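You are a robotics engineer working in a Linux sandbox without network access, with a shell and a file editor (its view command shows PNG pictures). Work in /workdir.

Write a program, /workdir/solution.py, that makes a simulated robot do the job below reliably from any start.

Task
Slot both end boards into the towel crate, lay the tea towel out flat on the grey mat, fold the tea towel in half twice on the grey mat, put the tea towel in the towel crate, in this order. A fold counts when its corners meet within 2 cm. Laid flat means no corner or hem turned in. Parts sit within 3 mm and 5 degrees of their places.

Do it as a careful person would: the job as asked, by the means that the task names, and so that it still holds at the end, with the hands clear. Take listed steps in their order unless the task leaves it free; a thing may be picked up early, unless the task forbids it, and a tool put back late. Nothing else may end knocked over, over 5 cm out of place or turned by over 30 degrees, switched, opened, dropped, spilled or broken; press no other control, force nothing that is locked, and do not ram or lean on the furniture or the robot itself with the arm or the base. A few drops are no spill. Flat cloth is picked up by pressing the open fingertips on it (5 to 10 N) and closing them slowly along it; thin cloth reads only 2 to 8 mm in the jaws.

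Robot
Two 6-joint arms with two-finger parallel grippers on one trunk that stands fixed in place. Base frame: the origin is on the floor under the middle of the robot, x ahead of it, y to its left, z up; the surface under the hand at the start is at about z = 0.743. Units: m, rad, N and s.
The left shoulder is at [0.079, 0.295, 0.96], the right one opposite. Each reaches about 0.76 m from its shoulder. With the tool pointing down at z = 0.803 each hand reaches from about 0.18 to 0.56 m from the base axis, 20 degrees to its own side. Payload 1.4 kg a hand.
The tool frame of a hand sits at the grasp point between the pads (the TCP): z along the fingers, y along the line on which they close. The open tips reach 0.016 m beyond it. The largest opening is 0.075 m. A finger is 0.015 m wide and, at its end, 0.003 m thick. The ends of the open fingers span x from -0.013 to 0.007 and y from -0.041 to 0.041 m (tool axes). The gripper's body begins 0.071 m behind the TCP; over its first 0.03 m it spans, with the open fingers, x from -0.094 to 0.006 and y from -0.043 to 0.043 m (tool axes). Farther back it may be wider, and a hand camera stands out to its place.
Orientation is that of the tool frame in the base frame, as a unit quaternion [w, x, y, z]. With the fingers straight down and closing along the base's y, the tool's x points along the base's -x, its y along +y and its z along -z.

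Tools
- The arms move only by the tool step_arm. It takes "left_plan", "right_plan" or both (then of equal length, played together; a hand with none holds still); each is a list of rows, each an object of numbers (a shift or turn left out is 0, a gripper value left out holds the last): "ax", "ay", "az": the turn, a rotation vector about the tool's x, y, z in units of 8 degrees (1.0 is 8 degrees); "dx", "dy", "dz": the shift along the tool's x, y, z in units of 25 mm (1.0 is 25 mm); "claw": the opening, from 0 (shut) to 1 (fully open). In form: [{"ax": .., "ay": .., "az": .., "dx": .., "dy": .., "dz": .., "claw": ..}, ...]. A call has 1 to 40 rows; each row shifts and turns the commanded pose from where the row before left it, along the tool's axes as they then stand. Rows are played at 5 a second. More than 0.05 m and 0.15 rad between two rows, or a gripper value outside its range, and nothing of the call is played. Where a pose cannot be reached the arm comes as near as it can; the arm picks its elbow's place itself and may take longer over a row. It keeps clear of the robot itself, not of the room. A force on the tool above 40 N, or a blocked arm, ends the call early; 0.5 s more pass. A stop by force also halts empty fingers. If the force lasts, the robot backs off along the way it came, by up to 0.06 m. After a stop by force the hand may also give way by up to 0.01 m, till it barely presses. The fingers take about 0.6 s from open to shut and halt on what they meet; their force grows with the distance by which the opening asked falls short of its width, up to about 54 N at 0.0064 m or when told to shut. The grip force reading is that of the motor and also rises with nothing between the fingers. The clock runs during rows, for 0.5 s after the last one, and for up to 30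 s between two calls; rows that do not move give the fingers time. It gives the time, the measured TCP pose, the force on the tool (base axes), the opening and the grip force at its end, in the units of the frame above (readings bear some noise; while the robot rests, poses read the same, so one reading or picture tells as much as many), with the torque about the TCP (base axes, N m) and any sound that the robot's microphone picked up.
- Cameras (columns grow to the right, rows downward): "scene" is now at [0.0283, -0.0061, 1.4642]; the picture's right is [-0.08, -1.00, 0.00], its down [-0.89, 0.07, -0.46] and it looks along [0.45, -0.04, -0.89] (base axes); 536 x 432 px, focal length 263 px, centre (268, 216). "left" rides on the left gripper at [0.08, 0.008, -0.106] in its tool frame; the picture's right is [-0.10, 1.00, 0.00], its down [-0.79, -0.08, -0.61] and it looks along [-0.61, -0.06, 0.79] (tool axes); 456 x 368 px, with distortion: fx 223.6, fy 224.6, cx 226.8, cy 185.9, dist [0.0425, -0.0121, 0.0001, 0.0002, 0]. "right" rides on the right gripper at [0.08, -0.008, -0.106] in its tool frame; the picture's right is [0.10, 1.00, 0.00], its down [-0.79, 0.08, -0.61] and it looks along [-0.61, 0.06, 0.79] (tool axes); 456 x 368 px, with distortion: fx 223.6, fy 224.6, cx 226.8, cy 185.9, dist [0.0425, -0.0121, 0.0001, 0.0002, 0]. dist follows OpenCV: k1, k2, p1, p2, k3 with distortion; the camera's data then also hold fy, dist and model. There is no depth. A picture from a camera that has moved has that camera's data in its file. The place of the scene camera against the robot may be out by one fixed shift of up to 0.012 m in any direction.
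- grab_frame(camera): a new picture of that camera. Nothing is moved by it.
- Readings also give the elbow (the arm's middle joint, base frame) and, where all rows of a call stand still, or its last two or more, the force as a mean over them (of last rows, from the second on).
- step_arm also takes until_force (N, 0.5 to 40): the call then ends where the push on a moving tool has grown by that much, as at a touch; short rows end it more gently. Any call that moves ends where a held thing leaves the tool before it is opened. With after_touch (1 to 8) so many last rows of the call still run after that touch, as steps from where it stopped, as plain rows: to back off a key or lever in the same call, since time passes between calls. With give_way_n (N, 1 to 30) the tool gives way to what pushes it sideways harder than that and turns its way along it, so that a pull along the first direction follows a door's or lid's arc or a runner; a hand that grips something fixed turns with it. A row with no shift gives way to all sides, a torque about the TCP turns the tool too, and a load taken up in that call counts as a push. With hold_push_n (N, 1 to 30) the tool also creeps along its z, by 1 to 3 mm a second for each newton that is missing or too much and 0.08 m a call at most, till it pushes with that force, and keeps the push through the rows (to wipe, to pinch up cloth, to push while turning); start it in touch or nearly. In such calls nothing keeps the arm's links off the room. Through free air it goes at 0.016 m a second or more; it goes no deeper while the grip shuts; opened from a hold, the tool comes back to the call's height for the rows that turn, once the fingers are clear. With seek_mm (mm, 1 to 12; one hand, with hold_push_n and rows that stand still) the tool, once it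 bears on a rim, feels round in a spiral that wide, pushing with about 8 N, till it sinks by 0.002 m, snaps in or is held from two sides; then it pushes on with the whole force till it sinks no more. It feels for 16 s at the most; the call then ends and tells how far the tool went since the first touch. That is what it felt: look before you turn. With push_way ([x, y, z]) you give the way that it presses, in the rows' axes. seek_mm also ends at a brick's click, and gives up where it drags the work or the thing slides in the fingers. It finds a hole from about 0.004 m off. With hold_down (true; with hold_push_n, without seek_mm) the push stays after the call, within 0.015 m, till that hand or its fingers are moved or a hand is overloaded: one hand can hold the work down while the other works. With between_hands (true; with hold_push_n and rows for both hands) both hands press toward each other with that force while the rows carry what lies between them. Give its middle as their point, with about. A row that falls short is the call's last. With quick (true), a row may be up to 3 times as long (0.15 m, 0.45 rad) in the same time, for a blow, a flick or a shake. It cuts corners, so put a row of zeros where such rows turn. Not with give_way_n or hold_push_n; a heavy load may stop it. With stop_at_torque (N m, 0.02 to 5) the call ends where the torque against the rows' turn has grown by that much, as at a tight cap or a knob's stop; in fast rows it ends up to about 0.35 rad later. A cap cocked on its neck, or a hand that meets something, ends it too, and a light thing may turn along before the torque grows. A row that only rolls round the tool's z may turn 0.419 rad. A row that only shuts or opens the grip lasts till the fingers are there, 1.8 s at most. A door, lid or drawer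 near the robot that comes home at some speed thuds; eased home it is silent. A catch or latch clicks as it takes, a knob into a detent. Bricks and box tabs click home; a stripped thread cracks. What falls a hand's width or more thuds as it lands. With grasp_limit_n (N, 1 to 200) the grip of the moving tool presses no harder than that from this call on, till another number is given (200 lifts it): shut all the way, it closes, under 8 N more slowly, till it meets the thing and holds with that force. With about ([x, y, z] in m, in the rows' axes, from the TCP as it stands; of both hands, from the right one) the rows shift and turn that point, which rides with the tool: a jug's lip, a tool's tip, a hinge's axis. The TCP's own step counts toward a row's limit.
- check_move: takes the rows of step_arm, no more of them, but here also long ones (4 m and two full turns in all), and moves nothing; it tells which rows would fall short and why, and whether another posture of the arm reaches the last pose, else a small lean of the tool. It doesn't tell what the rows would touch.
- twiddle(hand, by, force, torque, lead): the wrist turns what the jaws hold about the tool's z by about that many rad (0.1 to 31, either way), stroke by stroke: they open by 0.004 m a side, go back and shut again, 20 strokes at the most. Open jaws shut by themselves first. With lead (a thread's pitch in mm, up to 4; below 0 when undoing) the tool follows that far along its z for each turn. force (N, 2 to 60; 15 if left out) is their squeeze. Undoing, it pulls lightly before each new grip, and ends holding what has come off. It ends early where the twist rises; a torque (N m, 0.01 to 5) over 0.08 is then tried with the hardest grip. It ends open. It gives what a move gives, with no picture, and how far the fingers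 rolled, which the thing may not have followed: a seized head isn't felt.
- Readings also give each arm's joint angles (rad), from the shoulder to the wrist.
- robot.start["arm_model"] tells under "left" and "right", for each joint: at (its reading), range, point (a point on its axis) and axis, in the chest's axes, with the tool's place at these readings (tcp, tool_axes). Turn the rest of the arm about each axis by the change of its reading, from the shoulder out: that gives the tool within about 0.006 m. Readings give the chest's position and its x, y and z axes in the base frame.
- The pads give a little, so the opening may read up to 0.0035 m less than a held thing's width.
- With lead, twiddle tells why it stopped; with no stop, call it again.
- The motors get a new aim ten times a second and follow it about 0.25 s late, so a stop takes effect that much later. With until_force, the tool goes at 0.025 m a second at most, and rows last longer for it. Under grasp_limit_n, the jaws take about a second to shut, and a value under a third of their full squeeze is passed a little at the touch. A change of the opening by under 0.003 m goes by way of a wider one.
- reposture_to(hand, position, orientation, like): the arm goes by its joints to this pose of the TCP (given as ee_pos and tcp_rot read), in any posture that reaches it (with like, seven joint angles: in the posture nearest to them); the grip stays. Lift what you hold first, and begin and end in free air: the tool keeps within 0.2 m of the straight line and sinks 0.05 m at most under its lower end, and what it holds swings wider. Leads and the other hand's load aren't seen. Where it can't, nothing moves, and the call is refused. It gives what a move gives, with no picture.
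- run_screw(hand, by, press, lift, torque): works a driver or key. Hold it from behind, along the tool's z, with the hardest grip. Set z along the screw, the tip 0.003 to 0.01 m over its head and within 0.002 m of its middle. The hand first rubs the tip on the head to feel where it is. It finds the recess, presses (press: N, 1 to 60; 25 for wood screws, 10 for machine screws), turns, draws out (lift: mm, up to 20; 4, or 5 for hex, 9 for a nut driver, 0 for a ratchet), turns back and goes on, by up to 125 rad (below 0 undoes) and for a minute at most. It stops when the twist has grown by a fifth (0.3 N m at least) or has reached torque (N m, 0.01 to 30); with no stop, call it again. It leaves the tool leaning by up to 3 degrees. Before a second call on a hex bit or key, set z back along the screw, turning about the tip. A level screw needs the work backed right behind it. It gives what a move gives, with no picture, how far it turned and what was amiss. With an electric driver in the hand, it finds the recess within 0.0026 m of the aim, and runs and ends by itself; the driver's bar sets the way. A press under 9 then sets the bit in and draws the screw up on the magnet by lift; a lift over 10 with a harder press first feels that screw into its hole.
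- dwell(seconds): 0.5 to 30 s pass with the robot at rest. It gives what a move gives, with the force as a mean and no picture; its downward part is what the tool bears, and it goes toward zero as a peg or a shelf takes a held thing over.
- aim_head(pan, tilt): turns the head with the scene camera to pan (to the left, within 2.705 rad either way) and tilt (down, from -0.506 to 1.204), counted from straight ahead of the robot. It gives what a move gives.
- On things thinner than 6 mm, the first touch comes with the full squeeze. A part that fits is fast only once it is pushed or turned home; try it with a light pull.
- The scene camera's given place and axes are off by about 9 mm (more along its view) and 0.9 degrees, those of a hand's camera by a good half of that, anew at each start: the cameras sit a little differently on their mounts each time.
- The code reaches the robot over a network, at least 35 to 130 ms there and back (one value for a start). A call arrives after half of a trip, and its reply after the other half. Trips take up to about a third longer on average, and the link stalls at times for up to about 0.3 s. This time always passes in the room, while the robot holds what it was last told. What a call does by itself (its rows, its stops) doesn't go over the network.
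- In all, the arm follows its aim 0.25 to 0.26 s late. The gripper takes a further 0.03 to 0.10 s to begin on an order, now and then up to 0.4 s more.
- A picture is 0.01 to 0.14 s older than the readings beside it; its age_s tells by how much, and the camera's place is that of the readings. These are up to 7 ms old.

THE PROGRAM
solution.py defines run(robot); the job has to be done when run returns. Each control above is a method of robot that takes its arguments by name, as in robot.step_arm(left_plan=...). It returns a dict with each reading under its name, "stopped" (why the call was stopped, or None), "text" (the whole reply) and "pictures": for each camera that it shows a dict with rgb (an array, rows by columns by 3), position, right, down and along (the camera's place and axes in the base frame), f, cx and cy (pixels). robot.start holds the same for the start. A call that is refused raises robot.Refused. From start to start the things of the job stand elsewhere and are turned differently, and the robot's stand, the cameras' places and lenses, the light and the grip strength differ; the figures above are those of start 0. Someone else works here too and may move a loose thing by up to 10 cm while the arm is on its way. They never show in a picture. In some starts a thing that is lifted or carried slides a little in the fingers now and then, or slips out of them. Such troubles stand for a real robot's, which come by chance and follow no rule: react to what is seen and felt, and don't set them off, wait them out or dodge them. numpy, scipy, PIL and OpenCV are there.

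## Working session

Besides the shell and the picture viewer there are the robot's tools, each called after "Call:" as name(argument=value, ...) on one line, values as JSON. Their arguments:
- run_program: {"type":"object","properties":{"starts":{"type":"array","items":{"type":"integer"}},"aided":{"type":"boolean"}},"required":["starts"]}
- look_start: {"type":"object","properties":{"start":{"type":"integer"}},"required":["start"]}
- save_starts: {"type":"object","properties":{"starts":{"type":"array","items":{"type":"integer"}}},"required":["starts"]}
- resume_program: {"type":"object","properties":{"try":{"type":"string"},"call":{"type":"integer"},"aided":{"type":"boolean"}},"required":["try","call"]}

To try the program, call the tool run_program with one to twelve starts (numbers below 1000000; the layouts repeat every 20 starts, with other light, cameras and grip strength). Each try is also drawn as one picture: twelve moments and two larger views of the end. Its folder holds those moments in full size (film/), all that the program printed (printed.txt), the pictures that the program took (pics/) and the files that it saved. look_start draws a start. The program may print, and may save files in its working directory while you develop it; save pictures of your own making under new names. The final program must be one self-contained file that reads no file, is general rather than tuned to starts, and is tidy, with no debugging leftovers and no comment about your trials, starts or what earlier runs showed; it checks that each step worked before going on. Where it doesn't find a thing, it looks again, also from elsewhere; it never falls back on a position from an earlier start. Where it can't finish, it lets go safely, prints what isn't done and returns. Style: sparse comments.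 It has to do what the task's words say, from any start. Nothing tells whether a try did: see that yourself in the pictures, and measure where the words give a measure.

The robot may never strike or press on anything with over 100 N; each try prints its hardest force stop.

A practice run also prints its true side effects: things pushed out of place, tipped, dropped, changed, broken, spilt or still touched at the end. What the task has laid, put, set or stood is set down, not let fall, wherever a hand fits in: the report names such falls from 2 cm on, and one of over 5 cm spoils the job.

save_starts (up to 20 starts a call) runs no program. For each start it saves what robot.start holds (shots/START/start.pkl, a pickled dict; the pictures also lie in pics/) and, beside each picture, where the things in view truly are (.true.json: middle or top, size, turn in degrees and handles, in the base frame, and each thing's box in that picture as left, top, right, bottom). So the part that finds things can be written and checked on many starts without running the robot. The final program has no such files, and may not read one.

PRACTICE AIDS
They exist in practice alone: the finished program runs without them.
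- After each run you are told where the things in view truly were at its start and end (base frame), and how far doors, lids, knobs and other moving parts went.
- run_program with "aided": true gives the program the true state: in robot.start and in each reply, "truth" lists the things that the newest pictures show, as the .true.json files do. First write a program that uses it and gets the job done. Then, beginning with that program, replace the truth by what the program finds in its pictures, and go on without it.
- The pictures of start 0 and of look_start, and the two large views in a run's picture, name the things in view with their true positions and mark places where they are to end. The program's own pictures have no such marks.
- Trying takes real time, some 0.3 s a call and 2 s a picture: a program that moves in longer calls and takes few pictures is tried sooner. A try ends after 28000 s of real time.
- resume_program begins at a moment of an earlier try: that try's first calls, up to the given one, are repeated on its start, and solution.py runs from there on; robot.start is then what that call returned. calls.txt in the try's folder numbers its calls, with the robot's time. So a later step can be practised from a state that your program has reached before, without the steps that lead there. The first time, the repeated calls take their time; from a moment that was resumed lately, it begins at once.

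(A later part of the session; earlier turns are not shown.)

```bash
cd /workdir && cat src/c_edges.py src/d_world.py
```

```text
# ---------------------------------------------------------------- edge fitting

COLOURS = {"table": (140, 176, 212), "mat": (88, 95, 101), "wood": (226, 188, 124),
           "board": (225, 228, 228), "room": (150, 145, 135)}
SIDE_SHADE = {"wood": (0.66, 0.56, 0.42), "board": (0.72, 0.72, 0.72), "mat": (0.9, 0.9, 0.9), "table": (0.9, 0.9, 0.9)}


class Box:
    """A block of some material; it belongs to a part, in whose frame it is given."""

    def __init__(self, part, material, centre, size, fine=False):
        self.part, self.material, self.fine = part, material, fine
        self.centre, self.half = np.array(centre, float), np.array(size, float) / 2

    def edges(self):
        for axis in range(3):
            for u, v in ((-1, -1), (-1, 1), (1, -1), (1, 1)):
                a, b = np.roll([-1, u, v], axis), np.roll([1, u, v], axis)
                if self.half[2] > 0.003 or min(a[2], b[2]) > 0:
                    yield self.centre + a * self.half, self.centre + b * self.half


def first_hit(boxes, frames, origin, rays):
    """Depth and expected log colour of what each ray meets first."""
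    depth = np.full(len(rays), np.inf)
    colour = np.tile(np.log(COLOURS["room"]), (len(rays), 1))
    for box in boxes:
        frame = frames[box.part]
        start = apply(inverse(frame), origin) - box.centre
        way = rays @ frame[:3, :3]
        way[np.abs(way) < 1e-9] = 1e-9
        near = (-np.sign(way) * box.half - start) / way
        far = (np.sign(way) * box.half - start) / way
        entry = near.max(1)
        hit = (entry < far.min(1)) & (entry > 0) & (entry < depth)
        depth[hit] = entry[hit]
        sideways = np.abs(frame[2, :3])[near[hit].argmax(1)] < 0.7
        colour[hit] = np.log(COLOURS[box.material]) + sideways[:, None] * np.log(SIDE_SHADE[box.material])
    return depth, colour


def sample(image, pixels, border=cv2.BORDER_REPLICATE, outside=0):
    pixels = np.asarray(pixels, np.float32)
    flat = pixels.reshape(len(pixels), -1, 2)
    values = cv2.remap(image, flat, None, cv2.INTER_LINEAR, borderMode=border, borderValue=outside)
    return values.reshape(pixels.shape[:-1] + image.shape[2:])


class Matches:
    """Points on the edges of modelled parts, each with the line in the picture on which it was seen."""

    def __init__(self, view, boxes, frames, reach, parts=None, camera=None):
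        self.view = view
        camera = view.pose if camera is None else camera
        self.part, self.point = np.zeros(0, str), np.zeros((0, 3))
        self.pixel = self.normal = np.zeros((0, 2))
        self.expected = self.part
        found = [edge for box in boxes if (parts is None or box.part in parts) and (reach < 5 or not box.fine)
                 for a, b in box.edges() for edge in self.spread(box.part, a, b, frames[box.part], camera)]
        if not found:
            return
        part, point, pixel, normal, depth = map(np.concatenate, zip(*found))
        sides = np.concatenate([pixel, pixel + 1.2 * normal, pixel - 1.2 * normal])
        met, colour = first_hit(boxes, frames, camera[:3, 3], view.rays(sides, camera))
        _, ahead, behind = np.split(colour, 3)
        change = ahead - behind
        keep = (met[:len(pixel)] > depth - 0.001) & (np.linalg.norm(change, axis=1) > 0.3)
        keep &= sample(view.hidden, pixel, cv2.BORDER_CONSTANT, 1) == 0
        if not keep.any():
            return
        part, point, pixel, normal, change = (v[keep] for v in (part, point, pixel, normal, change))
        offset, good = self.search(pixel, normal, change, reach)
        self.expected = part
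        self.part, self.point, self.normal = part[good], point[good], normal[good]
        self.pixel = (pixel + offset[:, None] * normal)[good]

    def spread(self, part, a, b, frame, camera):
        share = np.linspace(0, 1, 25)
        local = apply(inverse(camera) @ frame, a + share[:, None] * (b - a))
        front = local[:, 2] > 0.04
        if front.sum() < 2:
            return
        pixels = self.view.project(local[front], np.eye(4))
        run = np.linalg.norm(pixels - pixels[0], axis=1)
        if run[-1] < 5:
            return
        points = a + np.interp(np.linspace(2.5, run[-1] - 2.5, int(run[-1] / 4)), run, share[front])[:, None] * (b - a)
        local = apply(inverse(camera) @ frame, points)
        along = (pixels[-1] - pixels[0]) / run[-1]
        pixels = self.view.project(local, np.eye(4))
        inside = ((pixels > 4) & (pixels < np.array(self.view.rgb.shape[1::-1]) - 5)).all(1)
        count = int(inside.sum())
        if count:
            yield np.full(count, part), points[inside], pixels[inside], np.tile([-along[1], along[0]], (count, 1)), local[inside, 2]

    def search(self, pixel, normal, change, reach):
        steps = np.arange(-reach - 1.5, reach + 1.6, 0.5)
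        line = pixel[:, None] + steps[None, :, None] * normal[:, None]
        along = (normal[:, ::-1] * [1, -1])[:, None]
        profile = sum(sample(self.view.smooth, line + k * along) for k in (-1.3, 0, 1.3)) / 3
        covered = ndimage.maximum_filter1d(sample(self.view.hidden, line, cv2.BORDER_CONSTANT, 1), 7, axis=1)[:, 3:-3]
        logs = np.log(profile + 4)
        jump = stress_hue(logs[:, 6:] - logs[:, :-6])
        wanted = stress_hue(change)
        size = np.linalg.norm(wanted, axis=1)[:, None]
        agreeing = np.einsum("nsc,nc->ns", jump, wanted) / size
        astray = np.sqrt(np.maximum((jump ** 2).sum(2) - agreeing ** 2, 0))
        score = np.minimum((agreeing - 0.6 * astray) / size, 0.8)
        slope = np.linalg.norm(profile[:, 2:] - profile[:, :-2], axis=2)
        left, middle, right = slope[:, 1:-3], slope[:, 2:-2], slope[:, 3:-1]
        score[(middle < left) | (middle <= right) | (covered > 0)] = 0
        best = (score * (1 - 0.4 * np.abs(steps[3:-3]) / reach)).argmax(1)
        pick = np.arange(len(best)), best
        fraction = 0.5 * (right[pick] - left[pick]) / np.maximum(2 * middle[pick] - left[pick] - right[pick], 1e-6)
        return steps[3:-3][best] + 0.5 * np.clip(fraction, -1, 1), score[pick] > 0.15

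    def misfit(self, frames, camera):
        world = np.zeros_like(self.point)
        for part in np.unique(self.part):
            mine = self.part == part
            world[mine] = apply(frames[part], self.point[mine])
        return ((self.view.project(world, camera) - self.pixel) * self.normal).sum(1)


def stress_hue(logs):
    return logs - 0.55 * logs.mean(-1, keepdims=True)


def robust_fit(misfit, values, scale, rounds=4):
    """Gauss-Newton with Cauchy weights for values that are a priori standard normal; also gives their covariance."""
    errors, identity = misfit(values), np.eye(len(values))
    slopes = np.array([(misfit(values + 0.01 * step) - errors) / 0.01 for step in identity]).T
    for _ in range(rounds):
        weighted = slopes.T * (0.25 / (scale ** 2 + errors ** 2))
        doubt = np.linalg.inv(weighted @ slopes + identity)
        values = values - doubt @ (weighted @ errors + values)
        errors = misfit(values)
    return values, doubt


def align(view, boxes, arrange, count, parts, reaches):
    """Fits count values; arrange turns them into the frames of the parts and the pose of the camera."""
    values = np.zeros(count)
    for reach in reaches:
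        frames, camera = arrange(values)
        matches = Matches(view, boxes, frames, reach, parts, camera)
        values, doubt = robust_fit(lambda v: matches.misfit(*arrange(v)), values, reach / 5)
    return values, doubt, matches


class Fit:
    """Fitted frames and camera, with how well the picture bears them out."""

    def __init__(self, frames, camera, change, doubt, matches):
        self.frames, self.camera, self.change, self.doubt = frames, camera, change, doubt
        self.expected = matches.expected
        self.fitting = matches.part[np.abs(matches.misfit(frames, camera)) < 1.2]

    def count(self, part=None):
        return len(self.fitting) if part is None else int((self.fitting == part).sum())

    def share(self, part=None):
        return self.count(part) / max(len(self.expected) if part is None else (self.expected == part).sum(), 1)


# ---------------------------------------------------------------- the things of the job

TABLE_Z, MAT_Z = 0.74, 0.743
MAT = 0.49
TABLE = np.array([1.2, 0.7])
CRATE = np.array([0.358, 0.252, 0.06])
PLANK = 0.008
SLOT_X = 0.165
BOARD = np.array([0.234, 0.008, 0.066])
BOARDS = ("first board", "second board")
REST = np.array([0.14, 0.08, 0.02])
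TOWEL = np.array([0.45, 0.30])
BALL = np.array([unit(way) for way in itertools.product((-1, 0, 1), repeat=3)])


def furniture():
    boxes = [Box("table", "table", (0, 0, -0.001), (*TABLE, 0.002)),
             Box("mat", "mat", (0, 0, 0.0015), (MAT, MAT, 0.003)),
             Box("crate", "wood", (0, 0, PLANK / 2), (*CRATE[:2], PLANK)),
             Box("rest", "wood", (0, 0, REST[2] / 2), REST),
             *(Box(part, "board", (0, 0, 0), BOARD) for part in BOARDS)]
    for side in (-1, 1):
        boxes.append(Box("crate", "wood", (0, side * (CRATE[1] - PLANK) / 2, CRATE[2] / 2), (CRATE[0], PLANK, CRATE[2])))
        for x in (-SLOT_X - 0.0088, -SLOT_X + 0.0088, SLOT_X - 0.0088, SLOT_X + 0.0088):
            centre = (x, side * (CRATE[1] / 2 - 1.5 * PLANK), (CRATE[2] + PLANK) / 2)
            boxes.append(Box("crate", "wood", centre, (0.0075, PLANK, CRATE[2] - PLANK), fine=True))
    return boxes


def finger_ends(width):
    return np.array([[0.007, side * (width / 2 + 0.0015), 0.0135] for side in (-1, 1)])


def hand_outline(width):
    """Points along the outer edges of the fingers, the gripper's body and the camera, in the tool frame."""
    tip, half = (0, 0.003, TIP), np.array([0, width / 2, 0])
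    lines = [np.linspace(half + tip + np.array([x, 0, 0]), half + root, 12)
             for x, root in ((0.007, (0, 0.032, -0.056)), (-0.008, (-0.08, 0.012, -0.056)), (0, (-0.04, 0.03, -0.056)))]
    lines += [np.linspace((-0.094, 0, -0.071), (-0.094, 0.045, -0.071), 5), np.linspace((0.1, 0.022, -0.09), (0.115, 0.022, -0.115), 4)]
    points = np.vstack(lines)
    return np.vstack([points, points * (1, -1, 1)])


def gripper_mask(view, mount, width):
    """Where the hand's own fingers and body show in its camera."""
    mask = np.zeros(view.rgb.shape[:2], np.uint8)
    shapes = [[(x, y, z) for x, z in ((-0.004, -0.055), (-0.07, -0.055), (-0.02, -0.14)) for y in (-0.07, 0.07)]]
    for side in (-1, 1):
        outline = [(0.006, 0, TIP), (0.006, 0.004, TIP), (-0.013, 0, TIP), (-0.001, 0.019, -0.02), (-0.004, 0.032, -0.056),
                   (-0.004, 0, -0.056), (-0.08, 0, -0.056)]
        shapes.append([(x, side * (width / 2 + y), z) for x, y, z in outline])
    for shape in shapes:
        cv2.fillConvexPoly(mask, cv2.convexHull(np.int32(view.project(np.array(shape), mount).round())), 1)
    return cv2.dilate(mask, np.ones((3, 3)))


def find_fingertips(views, mount, width):
    """Pixels of both fingertips: the fingers are what stays dark in all pictures of a hand's camera."""
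    brightest = np.max([view.smooth.max(2) for view in views], axis=0)
    tips = []
    for column, row in np.int32(views[0].project(finger_ends(width), mount)):
        window = brightest[row - 40:row + 60, column - 45:column + 45]
        finger, ground = np.percentile(window[-20:], 12), np.median(window[:60])
        fine = cv2.resize(window, None, fx=4, fy=4, interpolation=cv2.INTER_LINEAR)
        labels, count = ndimage.label(fine < (finger + ground) / 2)
        if count == 0 or ground < finger + 40:
            return None
        rows, columns = np.nonzero(labels == np.bincount(labels[-80:].ravel(), minlength=2)[1:].argmax() + 1)
        end = rows < rows.min() + 12
        tips.append((np.array([columns[end].mean(), rows.min()]) + 0.5) / 4 - 0.5 + (column - 45, row - 40))
    return np.array(tips)


def largest(mask):
    labels, count = ndimage.label(mask)
    return labels == np.bincount(labels.ravel())[1:].argmax() + 1 if count else np.zeros(mask.shape, bool)


def disc(radius):
    return cv2.getStructuringElement(cv2.MORPH_ELLIPSE, (2 * int(radius) + 1,) * 2)


def morph(mask, operation, radius):
    return cv2.morphologyEx(mask.astype(np.uint8), operation, disc(radius)) > 0


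def hull(mask):
    return cv2.fillConvexPoly(np.zeros(mask.shape, np.uint8), cv2.convexHull(cv2.findNonZero(mask.astype(np.uint8))), 1) > 0


def wooden(rgb):
    return (rgb[..., 1] > 1.25 * rgb[..., 2]) & (rgb[..., 0] > 50)


def reddish(rgb):
    return (rgb[..., 0] > 1.17 * rgb[..., 1] + 5) & (rgb[..., 1] < 1.17 * rgb[..., 2])


class Chart:
    """A picture redrawn as seen from straight above; rows run along x and columns along y."""

    def __init__(self, view, z, centre, size, step):
        self.z, self.step = z, step
        self.origin = np.asarray(centre)[:2] - np.asarray(size) / 2
        cells = np.stack(np.indices(np.int32(np.broadcast_to(size, 2) / step)), -1)
        self.points = self.point(cells)
        self.pixels = view.project(self.points).clip(-9, 9999)
        self.rgb = sample(view.smooth, self.pixels)
        self.seen = sample(view.hidden, self.pixels, cv2.BORDER_CONSTANT, 1) == 0

    def point(self, cells):
        xy = self.origin + self.step * np.asarray(cells, float)
        return np.concatenate([xy, np.full_like(xy[..., :1], self.z)], -1)

    def cell(self, points):
        return (np.asarray(points)[..., :2] - self.origin) / self.step

    def frame(self, mask, area, spread=1.8):
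        """The frame of the rectangle round a region of about that area, its x along the longer side."""
        if not 1 / spread < mask.sum() * self.step ** 2 / area < spread:
            return None
        corners = cv2.boxPoints(cv2.minAreaRect(np.float32(self.points[mask][:, :2])))
        side = max(np.diff(corners[:3], axis=0), key=norm)
        return pose(at(corners.mean(0), TABLE_Z), turn(UP * wrap(heading(side), np.pi)))


class World:
    """Where the things are, and pictures whose cameras have been placed against them."""

    SLIDING = np.array([1, 1, 0, 0, 0, 4.0])

    def __init__(self, body):
        self.body = body
        self.boxes = furniture()
        self.frames = {}
        self.head = np.eye(4)
        self.mount = {}

    def refine(self, view, loose, reaches, sway=np.zeros((6, 6)), fixed=(), mount=np.eye(4)):
        """Fits loose parts (with the spread of each freedom) and the camera (with the root of its covariance)."""
        carrier = view.pose @ inverse(mount)

        def arrange(values):
            frames = dict(self.frames)
            for part, by in zip(loose, values[6:].reshape(-1, 6)):
                by = by * loose[part]
                frames[part] = frames[part] @ pose(by[:3], turn(by[3:]))
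            return frames, nudged(carrier, sway @ values[:6]) @ mount

        boxes = [box for box in self.boxes if box.part in self.frames]
        values, doubt, matches = align(view, boxes, arrange, 6 + 6 * len(loose), (*loose, *fixed), reaches)
        return Fit(*arrange(values), sway @ values[:6], sway @ doubt[:6, :6] @ sway.T, matches)

    def survey(self):
        """Finds the table, the mat and the crate, and sets the scene camera right against them."""
        self.body.park()
        for pan, tilt in ((0.0, 1.1), (-0.2, 1.0), (0.2, 1.0), (0.0, 1.2)):
            self.body.state = self.body.robot.aim_head(pan=pan, tilt=tilt)
            if self.find_furniture(self.body.look("scene")):
                return
        raise Failed("the mat and the crate are not to be seen")

    def find_furniture(self, view):
        rgb = Chart(view, TABLE_Z, (0.55, 0), (0.9, 1.6), 0.004).rgb + 4
        blueness = np.log(rgb[..., 2] / rgb[..., 0])
        blue = largest(morph((blueness > np.percentile(blueness, 90) - 0.14) & (rgb[..., 2] > 100), cv2.MORPH_OPEN, 1))
        if not blue.any():
            return False
        view.smooth *= np.float32(COLOURS["table"] / np.median(rgb[blue] - 4, axis=0))
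        chart = Chart(view, TABLE_Z, (0.55, 0), (0.9, 1.6), 0.004)
        table = hull(blue)
        dark = largest(morph(table & (chart.rgb.max(2) < 135) & ~wooden(chart.rgb), cv2.MORPH_OPEN, 2))
        found = {"table": chart.frame(table, TABLE.prod()), "mat": chart.frame(dark, MAT ** 2)}
        if any(frame is None for frame in found.values()):
            return False
        self.frames.update(found)
        if not self.find_wood(view):
            return False
        loose = dict.fromkeys(("table", "mat", "crate"), 0.03 * self.SLIDING)
        fit = self.refine(view, loose, (14, 7, 3, 2), np.diag([0.008] * 3 + [0.012] * 3))
        self.frames, self.head = fit.frames, inverse(view.told) @ fit.camera
        return min(fit.share("mat"), fit.share("crate")) > 0.4

    def find_wood(self, view):
        """Roughly places the crate and the board rest: the two wooden things on the table."""
        high, low = (Chart(view, TABLE_Z + z, (0.55, 0), (0.9, 1.6), 0.004) for z in (0.035, 0.012))
        on_table = self.within("table", low.points, TABLE / 2 + 0.008)
        crate = high.frame(largest(morph(wooden(high.rgb) & on_table, cv2.MORPH_OPEN, 4)), CRATE[:2].prod())
        if crate is None:
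            return False
        self.frames["crate"] = crate
        rest = wooden(low.rgb) & self.within("table", low.points, TABLE / 2 - 0.015) & ~self.within("crate", low.points, CRATE[:2] / 2 + 0.07)
        rest = largest(morph(morph(rest, cv2.MORPH_OPEN, 1), cv2.MORPH_CLOSE, 6))
        rest = low.frame(rest, 0.7 * REST[:2].prod(), spread=2.5)
        if rest is not None:
            self.frames["rest"] = rest
        return True

    def find_crate(self, view):
        if self.find_wood(view):
            fit = self.refine(view, {"crate": 0.03 * self.SLIDING}, (10, 5, 3, 2))
            self.frames = fit.frames
            if fit.share("crate") > 0.3:
                return
        raise Failed("the crate is not to be seen")

    def cover_arms(self, view, hands):
        for hand in hands:
            for *centre, radius in self.body.arms[hand].balls(self.body.tool(hand), self.body.width(hand)):
                ring = centre + 1.1 * radius * BALL
                if apply(inverse(view.pose), ring)[:, 2].min() > 0.01:
                    cv2.fillConvexPoly(view.hidden, cv2.convexHull(np.int32(view.project(ring).clip(-3000, 3000))), 1)

    def off_things(self, tool, width):
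        """How far a hand stays from the walls of the crate and from the boards."""
        points = apply(tool, hand_outline(width))
        gaps = []
        for box in self.boxes:
            if box.part in self.frames and box.half[2] > 0.005 and not box.fine:
                beyond = np.abs(apply(inverse(self.frames[box.part]), points) - box.centre) - box.half
                gaps.append((np.linalg.norm(np.maximum(beyond, 0), axis=1) + np.minimum(beyond.max(1), 0)).min())
        return min(gaps)

    def within(self, part, points, half):
        return (np.abs(apply(inverse(self.frames[part]), points)[..., :2]) < half).all(-1)

    def balance(self, view):
        """Takes the colour cast out of a picture by the mat and the table in it."""
        pixels = np.stack(np.meshgrid(*(np.arange(2, n, 6) for n in view.rgb.shape[1::-1])), -1).reshape(-1, 2)
        pixels = pixels[view.hidden[pixels[:, 1], pixels[:, 0]] == 0]
        points = view.on_level(pixels, TABLE_Z)
        expected = np.where(self.within("mat", points, MAT / 2)[:, None], COLOURS["mat"], COLOURS["table"])
        gains = np.log(expected / (view.smooth[pixels[:, 1], pixels[:, 0]] + 1))[self.within("table", points, TABLE / 2)]
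        gain = np.zeros(3)
        for radius in (0.4, 0.2, 0.12):
            near = np.abs(gains - gain).max(1, initial=0) < radius
            if near.sum() > 30:
                gain = np.median(gains[near], axis=0)
        view.smooth *= np.float32(np.exp(gain))

    def overview(self):
        view = self.body.look("scene")
        view.pose = view.told @ self.head
        self.cover_arms(view, HANDS)
        self.balance(view)
        return view

    def peek(self, hand):
        return self.place(hand, self.body.look(hand), self.body.told(hand), self.body.width(hand), [OTHER[hand]])

    def place(self, hand, view, told, width, others=()):
        """Finds where a hand's camera was from the furniture it shows, and lets the arm learn from that."""
        drift, mount = self.body.drift[hand], self.mount[hand]
        view.pose = drift.true(told) @ mount
        view.hidden = gripper_mask(view, mount, width)
        self.cover_arms(view, others)
        self.balance(view)
        uncovered = view.hidden
        view.hidden = uncovered | morph(reddish(view.smooth), cv2.MORPH_DILATE, 14)
        fit = self.refine(view, {"crate": 0.002 * self.SLIDING}, (22, 11, 5, 3, 2)[2 * drift.settled:],
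                          np.linalg.cholesky(drift.covariance(told)), ("mat", "table"), mount)
        view.hidden = uncovered
        view.agreement = fit.share()
        if fit.count() > 50 and fit.share() > 0.45:
            drift.learn(told, fit.change, fit.doubt)
            view.pose = fit.camera
        return view

    def calibrate(self):
        """Shows each hand's camera the mat from several postures."""
        body, shots = self.body, {hand: [] for hand in HANDS}
        stances = [(0.33, 0.30, 0.97, -0.2, 0.0), (0.50, 0.27, 0.92, -1.3, 0.2), (0.42, 0.17, 0.92, 0.8, 0.0),
                   (0.36, 0.19, 0.92, -1.6, 0.1), (0.50, 0.17, 0.92, -0.2, 0.3), (0.40, 0.42, 0.92, 0.0, 0.0), (0.5, 0.44, 0.92, 0.0, 0.0)]
        for number, (x, y, z, yaw, lean) in enumerate(stances):
            body.travel({hand: body.in_reach(hand, pose((x, SIDE[hand] * y, z), downward(SIDE[hand] * yaw, lean, -0.6 * SIDE[hand])))
                         for hand in HANDS}, width=OPENING)
            for hand in HANDS:
                shots[hand].append((body.look(hand), body.told(hand), body.width(hand)))
            if number >= 4 and all([self.find_mount(hand, shots[hand]) for hand in HANDS]):
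                break
        for hand in HANDS:
            self.find_drift(hand, shots[hand])

    def find_drift(self, hand, shots):
        """Fits the pictures in turn, from other guesses for the wrist's error till they agree well."""
        body, trials = self.body, []
        for number, wrist in enumerate(itertools.product((0.0, 0.06, -0.06), repeat=2)):
            body.drift[hand] = Drift(body.arms[hand], wrist)
            first = (number + 1) % len(shots)
            trials.append((np.mean([self.place(hand, *shot).agreement for shot in shots[first:] + shots[:first]]), body.drift[hand]))
            if trials[-1][0] > 0.72:
                break
        note('drift', hand, [round(float(t[0]), 2) for t in trials])
        body.drift[hand] = max(trials, key=lambda trial: trial[0])[1]
        body.drift[hand].settled = True

    def find_mount(self, hand, shots):
        view, told, width = shots[0]
        mount = self.mount[hand] = inverse(told) @ view.told
        tips = find_fingertips([shot[0] for shot in shots], mount, width)
        if tips is None:
            return False
        spread = np.repeat([0.005, 0.008], 3)
        fit = optimize.least_squares(
            lambda v: np.r_[(view.project(finger_ends(width), nudged(mount, v * spread)) - tips).ravel() / 0.3, v], np.zeros(6))
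        if fit.cost < 20:
            self.mount[hand] = nudged(mount, fit.x * spread)
        return fit.cost < 20
```

```bash
cd /workdir && cat src/e_boards.py src/e_outline.py
```

```text
# ---------------------------------------------------------------- the end boards

ON_ITS_FACE = turn((np.pi / 2, 0, 0))
HALF_TURN = pose((0, 0, 0), turn(np.pi * UP))
LEAD = BOARD / 2 * (1, 0, -1)
TRAIL = BOARD / 2 * (-1, 0, -1)
SEAT = CRATE[2] - PLANK


def whiteness(rgb):
    return np.maximum(rgb[..., 0] - 2.0 * np.ptp(rgb, axis=-1), 0)


def bright_bars(chart, allowed, width, count):
    """The middles and headings of the clearest white bars of a board's length and that width."""
    side = int(norm(chart.seen.shape))
    white = np.float32(np.minimum(whiteness(chart.rgb), 190) * chart.seen)
    long, wide = int(BOARD[0] / chart.step), int(width / chart.step)
    best, headings = np.zeros(white.shape, np.float32), np.zeros(white.shape)
    for degrees in np.arange(0, 180, 1.5 if wide < 10 else 5):
        warp = cv2.getRotationMatrix2D(np.float32(white.shape[::-1]) / 2, float(degrees), 1)
        warp[:, 2] += (side - np.array(white.shape[::-1])) / 2
        lines = cv2.blur(cv2.warpAffine(white, warp, (side, side)), (long, 1))
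        beside = (np.roll(lines, wide // 2 + 3, 0) + np.roll(lines, -(wide // 2 + 3), 0)) / 2
        score = cv2.erode(lines, np.ones(((wide - 2) * 3 // 4 | 1, 1))) - 0.8 * beside
        score = cv2.warpAffine(score, warp, white.shape[::-1], flags=cv2.WARP_INVERSE_MAP | cv2.INTER_LINEAR) * allowed
        headings[score > best] = np.radians(90 - degrees)
        best = np.maximum(best, score)
    for _ in range(count):
        cell = np.unravel_index(best.argmax(), best.shape)
        if best[cell] < 35:
            return
        middle, way = chart.points[cell], level(headings[cell])
        yield middle, headings[cell]
        offsets = chart.points - middle
        best[(np.abs(offsets @ way) < BOARD[0]) & (np.abs(offsets @ np.cross(UP, way)) < 0.012 + width)] = 0


def upright(frame):
    return abs(frame[2, 2]) > 0.9


def edge_grip(along, lean):
    """A hand on a board's top edge, in the board's frame; its camera is over the leading end."""
    return pose((along, 0, BOARD[2] / 2 - 0.009), downward(np.pi, lean, 0.0))


SLOTTING_GRIP = edge_grip(0.017, np.radians(28))


class Joiner:
    """Brings the boards from their rest by way of the mat into the slots of the crate."""

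    STANDING = np.array([0.012, 0.008, 0.003, 0.03, 0.01, 0.04])
    LYING = np.array([0.012, 0.006, 0.012, 0.08, 0.05, 0.05])
    IN_HAND = np.array([0.008, 0.001, 0.002, 0.005, 0.015, 0.01])

    def __init__(self, world):
        self.world, self.body = world, world.body
        self.part = self.hand = self.grip = None

    def likeness(self, view, fit, part):
        """How well a fitted board matches the picture, by its edges and by its colour."""
        frame = fit.frames[part]
        spots = np.array(list(itertools.product(np.linspace(-0.46, 0.46, 16), (0,), np.linspace(-0.1, 0.42, 5)))) * BOARD
        pixels = view.project(apply(frame, spots))
        rgb = sample(view.smooth, pixels)[sample(view.hidden, pixels, cv2.BORDER_CONSTANT, 1) == 0]
        pale = (np.ptp(rgb, axis=1) < 0.22 * rgb.max(1)) & (rgb.min(1) > 95) & (rgb[:, 0] < 1.12 * rgb[:, 1])
        return fit.share(part) * (pale.sum() / max(len(pale), 20)) ** 2

    def find(self):
        """Looks over the table; returns the boards that show."""
        world = self.world
        self.body.park()
        view = world.overview()
        for part in BOARDS:
            world.frames.pop(part, None)
        world.find_crate(view)
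        guesses = [shifted(slot, UP * (BOARD[2] / 2 - SEAT)) for slot in self.slots()]
        for rotation, height, width in ((np.eye(3), BOARD[2], BOARD[1]), (ON_ITS_FACE, BOARD[1], BOARD[2])):
            chart = Chart(view, MAT_Z + height, world.frames["table"][:3, 3], TABLE[::-1], 0.002)
            allowed = world.within("table", view.on_level(chart.pixels, TABLE_Z), TABLE / 2 - 0.025)
            for middle, angle in bright_bars(chart, allowed, width, 5):
                guesses.append(pose(middle - UP * height / 2, turn(angle * UP) @ rotation))
        found = []
        for part in BOARDS:
            fits = []
            for guess in guesses:
                world.frames[part] = guess
                fit = world.refine(view, {part: self.STANDING if upright(guess) else self.LYING}, (3, 2, 1.5))
                if all(norm(apply(inverse(world.frames[other]), fit.frames[part][:3, 3]) / (5, 1, 2)) > 0.03 for other in found):
                    fits.append((self.likeness(view, fit, part), fit.frames[part]))
            note('  fits', [(round(float(a), 2), mm(f[:3, 3])) for a, f in fits if a > .15])
            likeness, world.frames[part] = max(fits, key=lambda option: option[0], default=(0, None))
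            if likeness < 0.3:
                del world.frames[part]
                break
            found.append(part)
        return found

    def slots(self):
        """The frames of both slots at the crate's rim, the farther first, with x toward the robot's right."""
        crate = self.world.frames["crate"]
        slots = [crate @ pose((side * SLOT_X, 0, CRATE[2]), turn(-np.sign(crate[1, 1]) * np.pi / 2 * UP)) for side in (-1, 1)]
        return sorted(slots, key=lambda slot: -slot[0, 3])

    def seated(self, part, slot, within=0.008):
        ends = apply(inverse(slot) @ self.world.frames[part], [(side * BOARD[0] / 2, 0, 0) for side in (-1, 1)])
        return upright(self.world.frames[part]) and np.abs(np.abs(ends) - (BOARD[0] / 2, 0, SEAT - BOARD[2] / 2)).max() < within

    def sight(self, hand, loose, reaches):
        """Refits loose parts in a hand's camera, and sets them where they lie as seen from that hand."""
        world = self.world
        view = world.peek(hand)
        fit = world.refine(view, loose, reaches)
        note('  sight', {part: (fit.count(part), round(float(fit.share(part)), 2)) for part in loose}, truth_of('end board'), truth_of('towel crate')[:1])
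        for part in loose:
            if fit.count(part) < 15 or fit.share(part) < 0.25:
                raise Failed(f"the {part} is not where it was expected")
        back = self.body.tool(hand) @ world.mount[hand] @ inverse(view.pose)
        world.frames.update({part: back @ fit.frames[part] for part in loose})

    def grip_for(self, hand, part, grips):
        """The roomiest of these grips on a board, whichever way round that is taken."""
        body, options = self.body, []
        for flip, spin, grip in itertools.product((0, np.pi), (np.eye(4), HALF_TURN), grips):
            frame = self.world.frames[part] @ pose((0, 0, 0), turn((flip, 0, 0))) @ spin
            tools = [shifted(frame @ grip, UP * rise) for rise in (0, 0.05)]
            if tools[0][2, 2] < -0.5 and (grip is not SLOTTING_GRIP or frame[1, 0] < 0.3):
                room = min(min(body.room(hand, tool) - 0.06, 5 * body.off_trunk(hand, tool, 0.03), 0.1) for tool in tools)
                options.append((room, frame, grip))
        room, frame, grip = max(options, key=lambda option: option[0], default=(-1, None, None))
        return (frame, grip) if room > 0 else None

    def take(self, hand, part, frame, grip, width=0.03):
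        body, frames = self.body, self.world.frames
        frames[part] = frame
        body.travel({hand: shifted(frame @ grip, UP * 0.05)}, width=OPENING)
        self.sight(hand, {part: self.STANDING if upright(frame) else self.LYING}, (16, 8, 4, 2))
        goal = shifted(frames[part] @ grip, -body.astray(hand))
        body.move(hand, shifted(goal, -0.035 * goal[:3, 2]), speed=0.05, width=width)
        body.move(hand, goal, speed=0.05)
        body.step({hand: [(goal, share * width) for share in (0.75, 0.5, 0.3, 0, 0)]})
        note('took', hand, body.width(hand), mm((body.tool(hand) - frames[part] @ grip)[:3, 3]))
        if body.width(hand) < 0.003:
            raise Failed(f"the {hand} hand has missed the {part}")
        self.part, self.hand = part, hand
        self.grip = shifted(grip, ((inverse(frames[part]) @ body.tool(hand)) - grip)[:3, 3] * (1 - np.abs(grip[:3, 1])))

    def held(self):
        if self.body.width(self.hand) < 0.003:
            raise Failed(f"the {self.part} has slipped out of the hand")
        self.world.frames[self.part] = self.body.tool(self.hand) @ inverse(self.grip)
        return self.world.frames[self.part]

    def bring(self, *frames, speed=0.15):
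        foot = apply(inverse(self.grip), (LEAD + TRAIL) / 2)
        self.body.move(self.hand, *(self.body.in_reach(self.hand, frame @ self.grip, foot) for frame in frames), speed=speed)
        return self.held()

    def carry(self, goal):
        start, end = (pose(at(frame[:3, 3], max(frame[2, 3], 0.862)), frame[:3, :3]) for frame in (self.held(), goal))
        self.bring(start, speed=0.08)
        return self.bring(*(blend(start, end, share) for share in np.linspace(0.2, 1, 5)), goal)

    def release(self):
        body, hand = self.body, self.hand
        here = body.tool(hand)
        body.step({hand: [(here, None)] + [(here, width) for width in (0.006, 0.009, 0.012, 0.012, 0.02, 0.03)]})
        self.hand = None
        body.move(hand, body.in_reach(hand, shifted(here, UP * 0.05)), speed=0.08)

    def stand(self):
        """Stands the held board on the mat, where either hand can take it."""
        mat = self.world.frames["mat"]
        goal = pose(at(mat[:3, 3] + (-0.11, 0.02, 0), MAT_Z + BOARD[2] / 2), turn(np.sign(self.held()[1, 0]) * np.pi / 2 * UP))
        self.carry(shifted(goal, UP * 0.015))
        self.bring(shifted(goal, -UP * self.body.sink(self.hand, 2)), speed=0.03)
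        note('stood', mm((self.held() - goal)[:3, 3]), self.body.force(self.hand))
        self.release()

    def insert(self, number):
        """Dips the leading corner into its slot, then the trailing one, feeling sideways for each, and pushes the board home."""
        body, hand = self.body, self.hand

        def placed(depth, tilt=0.0, along=0.0, across=0.0, twist=0.0):
            rotation = turn(twist * UP) @ turn((0, tilt, 0))
            return shifted(slot @ pose((LEAD[0] + along, across, -depth) - rotation @ LEAD, rotation), -bias)

        def depths():
            return -apply(inverse(slot) @ self.held(), [LEAD, TRAIL])[:, 2]

        def log(tag):
            body.look(hand)
            note(tag, mm(apply(inverse(slot) @ self.held(), [LEAD, TRAIL])), body.force(hand), body.state.get('sound'), [t for t in truth_of('end board') if norm(np.array(t[0]) / 1000 - slot[:3, 3]) < .1], truth_of('towel crate')[:1])

        slot, bias = self.slots()[number], np.zeros(3)
        self.carry(placed(-0.014, 0.07, -0.003))
        for sweep in (0.003, 0.004, 0.005, 0.006):
            self.held()
            self.sight(hand, {self.part: self.IN_HAND, "crate": 0.006 * World.SLIDING}, (12, 6, 3, 2))
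            self.grip = inverse(self.world.frames[self.part]) @ body.tool(hand)
            note('  grip', mm(10 * (self.grip - SLOTTING_GRIP)[:3, 3]), np.degrees(turn_vector(self.grip[:3, :3] @ SLOTTING_GRIP[:3, :3].T)), mm(body.astray(hand)))
            slot, bias = self.slots()[number], body.astray(hand) / 2
            self.bring(placed(-0.005, 0.07, -0.003), placed(0.011, 0.07, -0.003), speed=0.025)
            log('lead')
            if depths()[0] < 0.007:
                self.bring(*(placed(0.011, 0.07, -0.003, share * sweep) for share in (1, -1, 0.5, 0)), speed=0.006)
                log('lead swept')
            self.bring(placed(0.012, 0.07, 0.002), placed(0.013, 0.01, 0.002), speed=0.01)
            log('trail')
            if depths()[1] < 0.007:
                self.bring(*(placed(0.013, 0.01, 0.002, 0, share * 5 * sweep) for share in (1, -1, 0.5, 0)), speed=0.003)
                log('trail swept')
            self.bring(placed(0.024), speed=0.02)
            log('down')
            if depths().min() > 0.011:
                break
            self.bring(placed(-0.006), placed(-0.014, 0.07, -0.003), speed=0.05)
        else:
            raise Failed(f"the {self.part} does not find its slots")
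        self.bring(placed(SEAT + body.sink(hand, 10)), speed=0.035)
        log('home')
        if depths().min() < SEAT - 0.008:
            raise Failed(f"the {self.part} sticks in its slots")
        self.bring(placed(SEAT + 0.002), speed=0.05)
        self.release()
        self.sight(hand, {self.part: self.STANDING, "crate": 0.004 * World.SLIDING}, (8, 4, 2))
        note('seated', mm(apply(inverse(self.slots()[number]) @ self.world.frames[self.part], [LEAD, TRAIL])))

    def advance(self):
        """Does the next thing that is due; True once both boards sit in the crate."""
        parts, slots = self.find(), self.slots()
        free = [number for number, slot in enumerate(slots) if not any(self.seated(part, slot) for part in parts)]
        loose = [part for part in parts if not any(self.seated(part, slot) for slot in slots)]
        note('boards', [mm(self.world.frames[part][:3, 3]) for part in parts], free, truth_of('end board'))
        if not free:
            return True
        if not loose:
            raise Failed("no loose board is to be seen")
        part = min(loose, key=lambda part: self.world.frames[part][1, 3] - self.world.frames[part][0, 3])
        hold = self.grip_for("right", part, [SLOTTING_GRIP])
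        if hold:
            self.take("right", part, *hold)
            self.insert(free[0])
            return False
        for hand in HANDS:
            hold = self.grip_for(hand, part, [edge_grip(0.0, lean) for lean in (0.15, 0.0, -0.2, 0.35, -0.4)])
            if hold:
                self.take(hand, part, *hold)
                self.stand()
                return False
        raise Failed(f"the {part} is out of reach")

    def put_down(self):
        if self.hand and self.body.width(self.hand) > 0.003:
            self.stand()
        self.hand = None


# ---------------------------------------------------------------- seeing the towel

CLOTH_Z = MAT_Z + 0.002
STRIPE = 0.0375


class Corner:
    """A corner of the towel's outline, with the way along its middle into the cloth."""

    def __init__(self, point, inward, quality):
        self.point, self.inward, self.quality = point, inward, quality


class Outline:
    """The towel in a chart: its area, its rim and those corners at which two hems meet."""

    def __init__(self, chart):
        self.chart, rgb = chart, chart.rgb
        red = reddish(rgb) & chart.seen
        warmth = rgb[..., 0] / (rgb[..., 2] + 1)
        light = ((rgb[..., 0] > 145) & (warmth > 0.87) | (rgb[..., 0] > 70) & (warmth > 1.02)) & ~wooden(rgb)
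        mask = (red | light) & chart.seen & morph(red, cv2.MORPH_DILATE, 0.034 / chart.step)
        mask = ndimage.binary_fill_holes(morph(mask, cv2.MORPH_CLOSE, 0.005 / chart.step))
        labels, count = ndimage.label(morph(mask, cv2.MORPH_OPEN, 1))
        stripes = ndimage.sum(red, labels, np.arange(count + 1)) * chart.step ** 2
        self.mask = (labels > 0) & (stripes > max(1e-4, 0.05 * stripes[1:].max(initial=0)))[labels]
        self.points = chart.points[self.mask]
        self.area = len(self.points) * chart.step ** 2
        self.clear = ~morph(np.pad(~chart.seen[1:-1, 1:-1], 1, constant_values=True), cv2.MORPH_DILATE, 3)
        self.loops = [loop[:, 0, ::-1] for loop in cv2.findContours(self.mask.astype(np.uint8), cv2.RETR_EXTERNAL, cv2.CHAIN_APPROX_NONE)[0]]
        self.rim = chart.point(np.concatenate([np.zeros((0, 2)), *(loop[self.clear[tuple(loop.T)]] for loop in self.loops)]))
        self.redness = np.log((rgb[..., 0] + 4) / (rgb[..., 1] + 4))
        self.corners = [corner for loop in self.loops for corner in self.corners_of(loop)]

    def weave(self, point, radius):
        """The direction of the stripes round a point, times four, as a complex number that is 1 long where they agree."""
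        offsets = (self.points - point)[:, :2]
        near = np.linalg.norm(offsets, axis=1) < radius
        if near.sum() < 20:
            return 0j
        redness = self.redness[self.mask][near]
        angles = np.linspace(0, np.pi, 24, endpoint=False)
        waves = np.exp(2j * np.pi / STRIPE * offsets[near] @ np.array([np.cos(angles), np.sin(angles)]))
        power = np.abs((redness - redness.mean()) @ waves) ** 4 + 1e-12
        return power @ np.exp(4j * angles) / power.sum()

    def corners_of(self, loop):
        points = ndimage.gaussian_filter1d(self.chart.point(loop), 1.0, axis=0, mode="wrap")
        run = np.r_[0, np.cumsum(np.linalg.norm(np.diff(points, axis=0), axis=1))]
        even = np.searchsorted(run, np.arange(0, run[-1], 0.002))
        points, clear = points[even], self.clear[tuple(loop[even].T)]
        if len(points) < 60:
            return
        ahead, behind = np.roll(points, -12, 0) - points, points - np.roll(points, 12, 0)
        bend = -np.arctan2(np.cross(behind, ahead)[:, 2], (behind * ahead).sum(1)) * np.sign(cv2.contourArea(np.float32(loop[:, ::-1]), True))
        for index in np.nonzero((bend > 0.9) & (bend == ndimage.maximum_filter1d(bend, 21, mode="wrap")))[0]:
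            if not clear[np.arange(index - 14, index + 15) % len(points)].all():
                continue
            sides = [(index + way * np.arange(4, 22)) % len(points) for way in (1, -1)]
            sides = [points[side[clear[side]]] for side in sides]
            ways = [np.linalg.svd(side - side.mean(0))[2][0] for side in sides]
            ways = [way * np.sign(way @ (side[-1] - side[0])) for way, side in zip(ways, sides)]
            if abs(ways[0] @ ways[1]) > 0.5:
                continue
            along = np.linalg.lstsq(np.c_[ways[0], -ways[1]], sides[1].mean(0) - sides[0].mean(0), rcond=None)[0][0]
            tip, inward = sides[0].mean(0) + along * ways[0], unit(ways[0] + ways[1])
            weave = self.weave(tip + 0.035 * inward, 0.048)
            twist = abs(np.angle(-weave * np.exp(-4j * heading(inward)))) / 4
            faults = np.array([ways[0] @ ways[1] / 0.35, twist / 0.2, norm(tip - points[index]) / 0.012, max(0.45 - abs(weave), 0) / 0.3])
            quality = float(np.exp(-faults @ faults))
            if quality > 0.1:
                yield Corner(tip, inward, quality)
```

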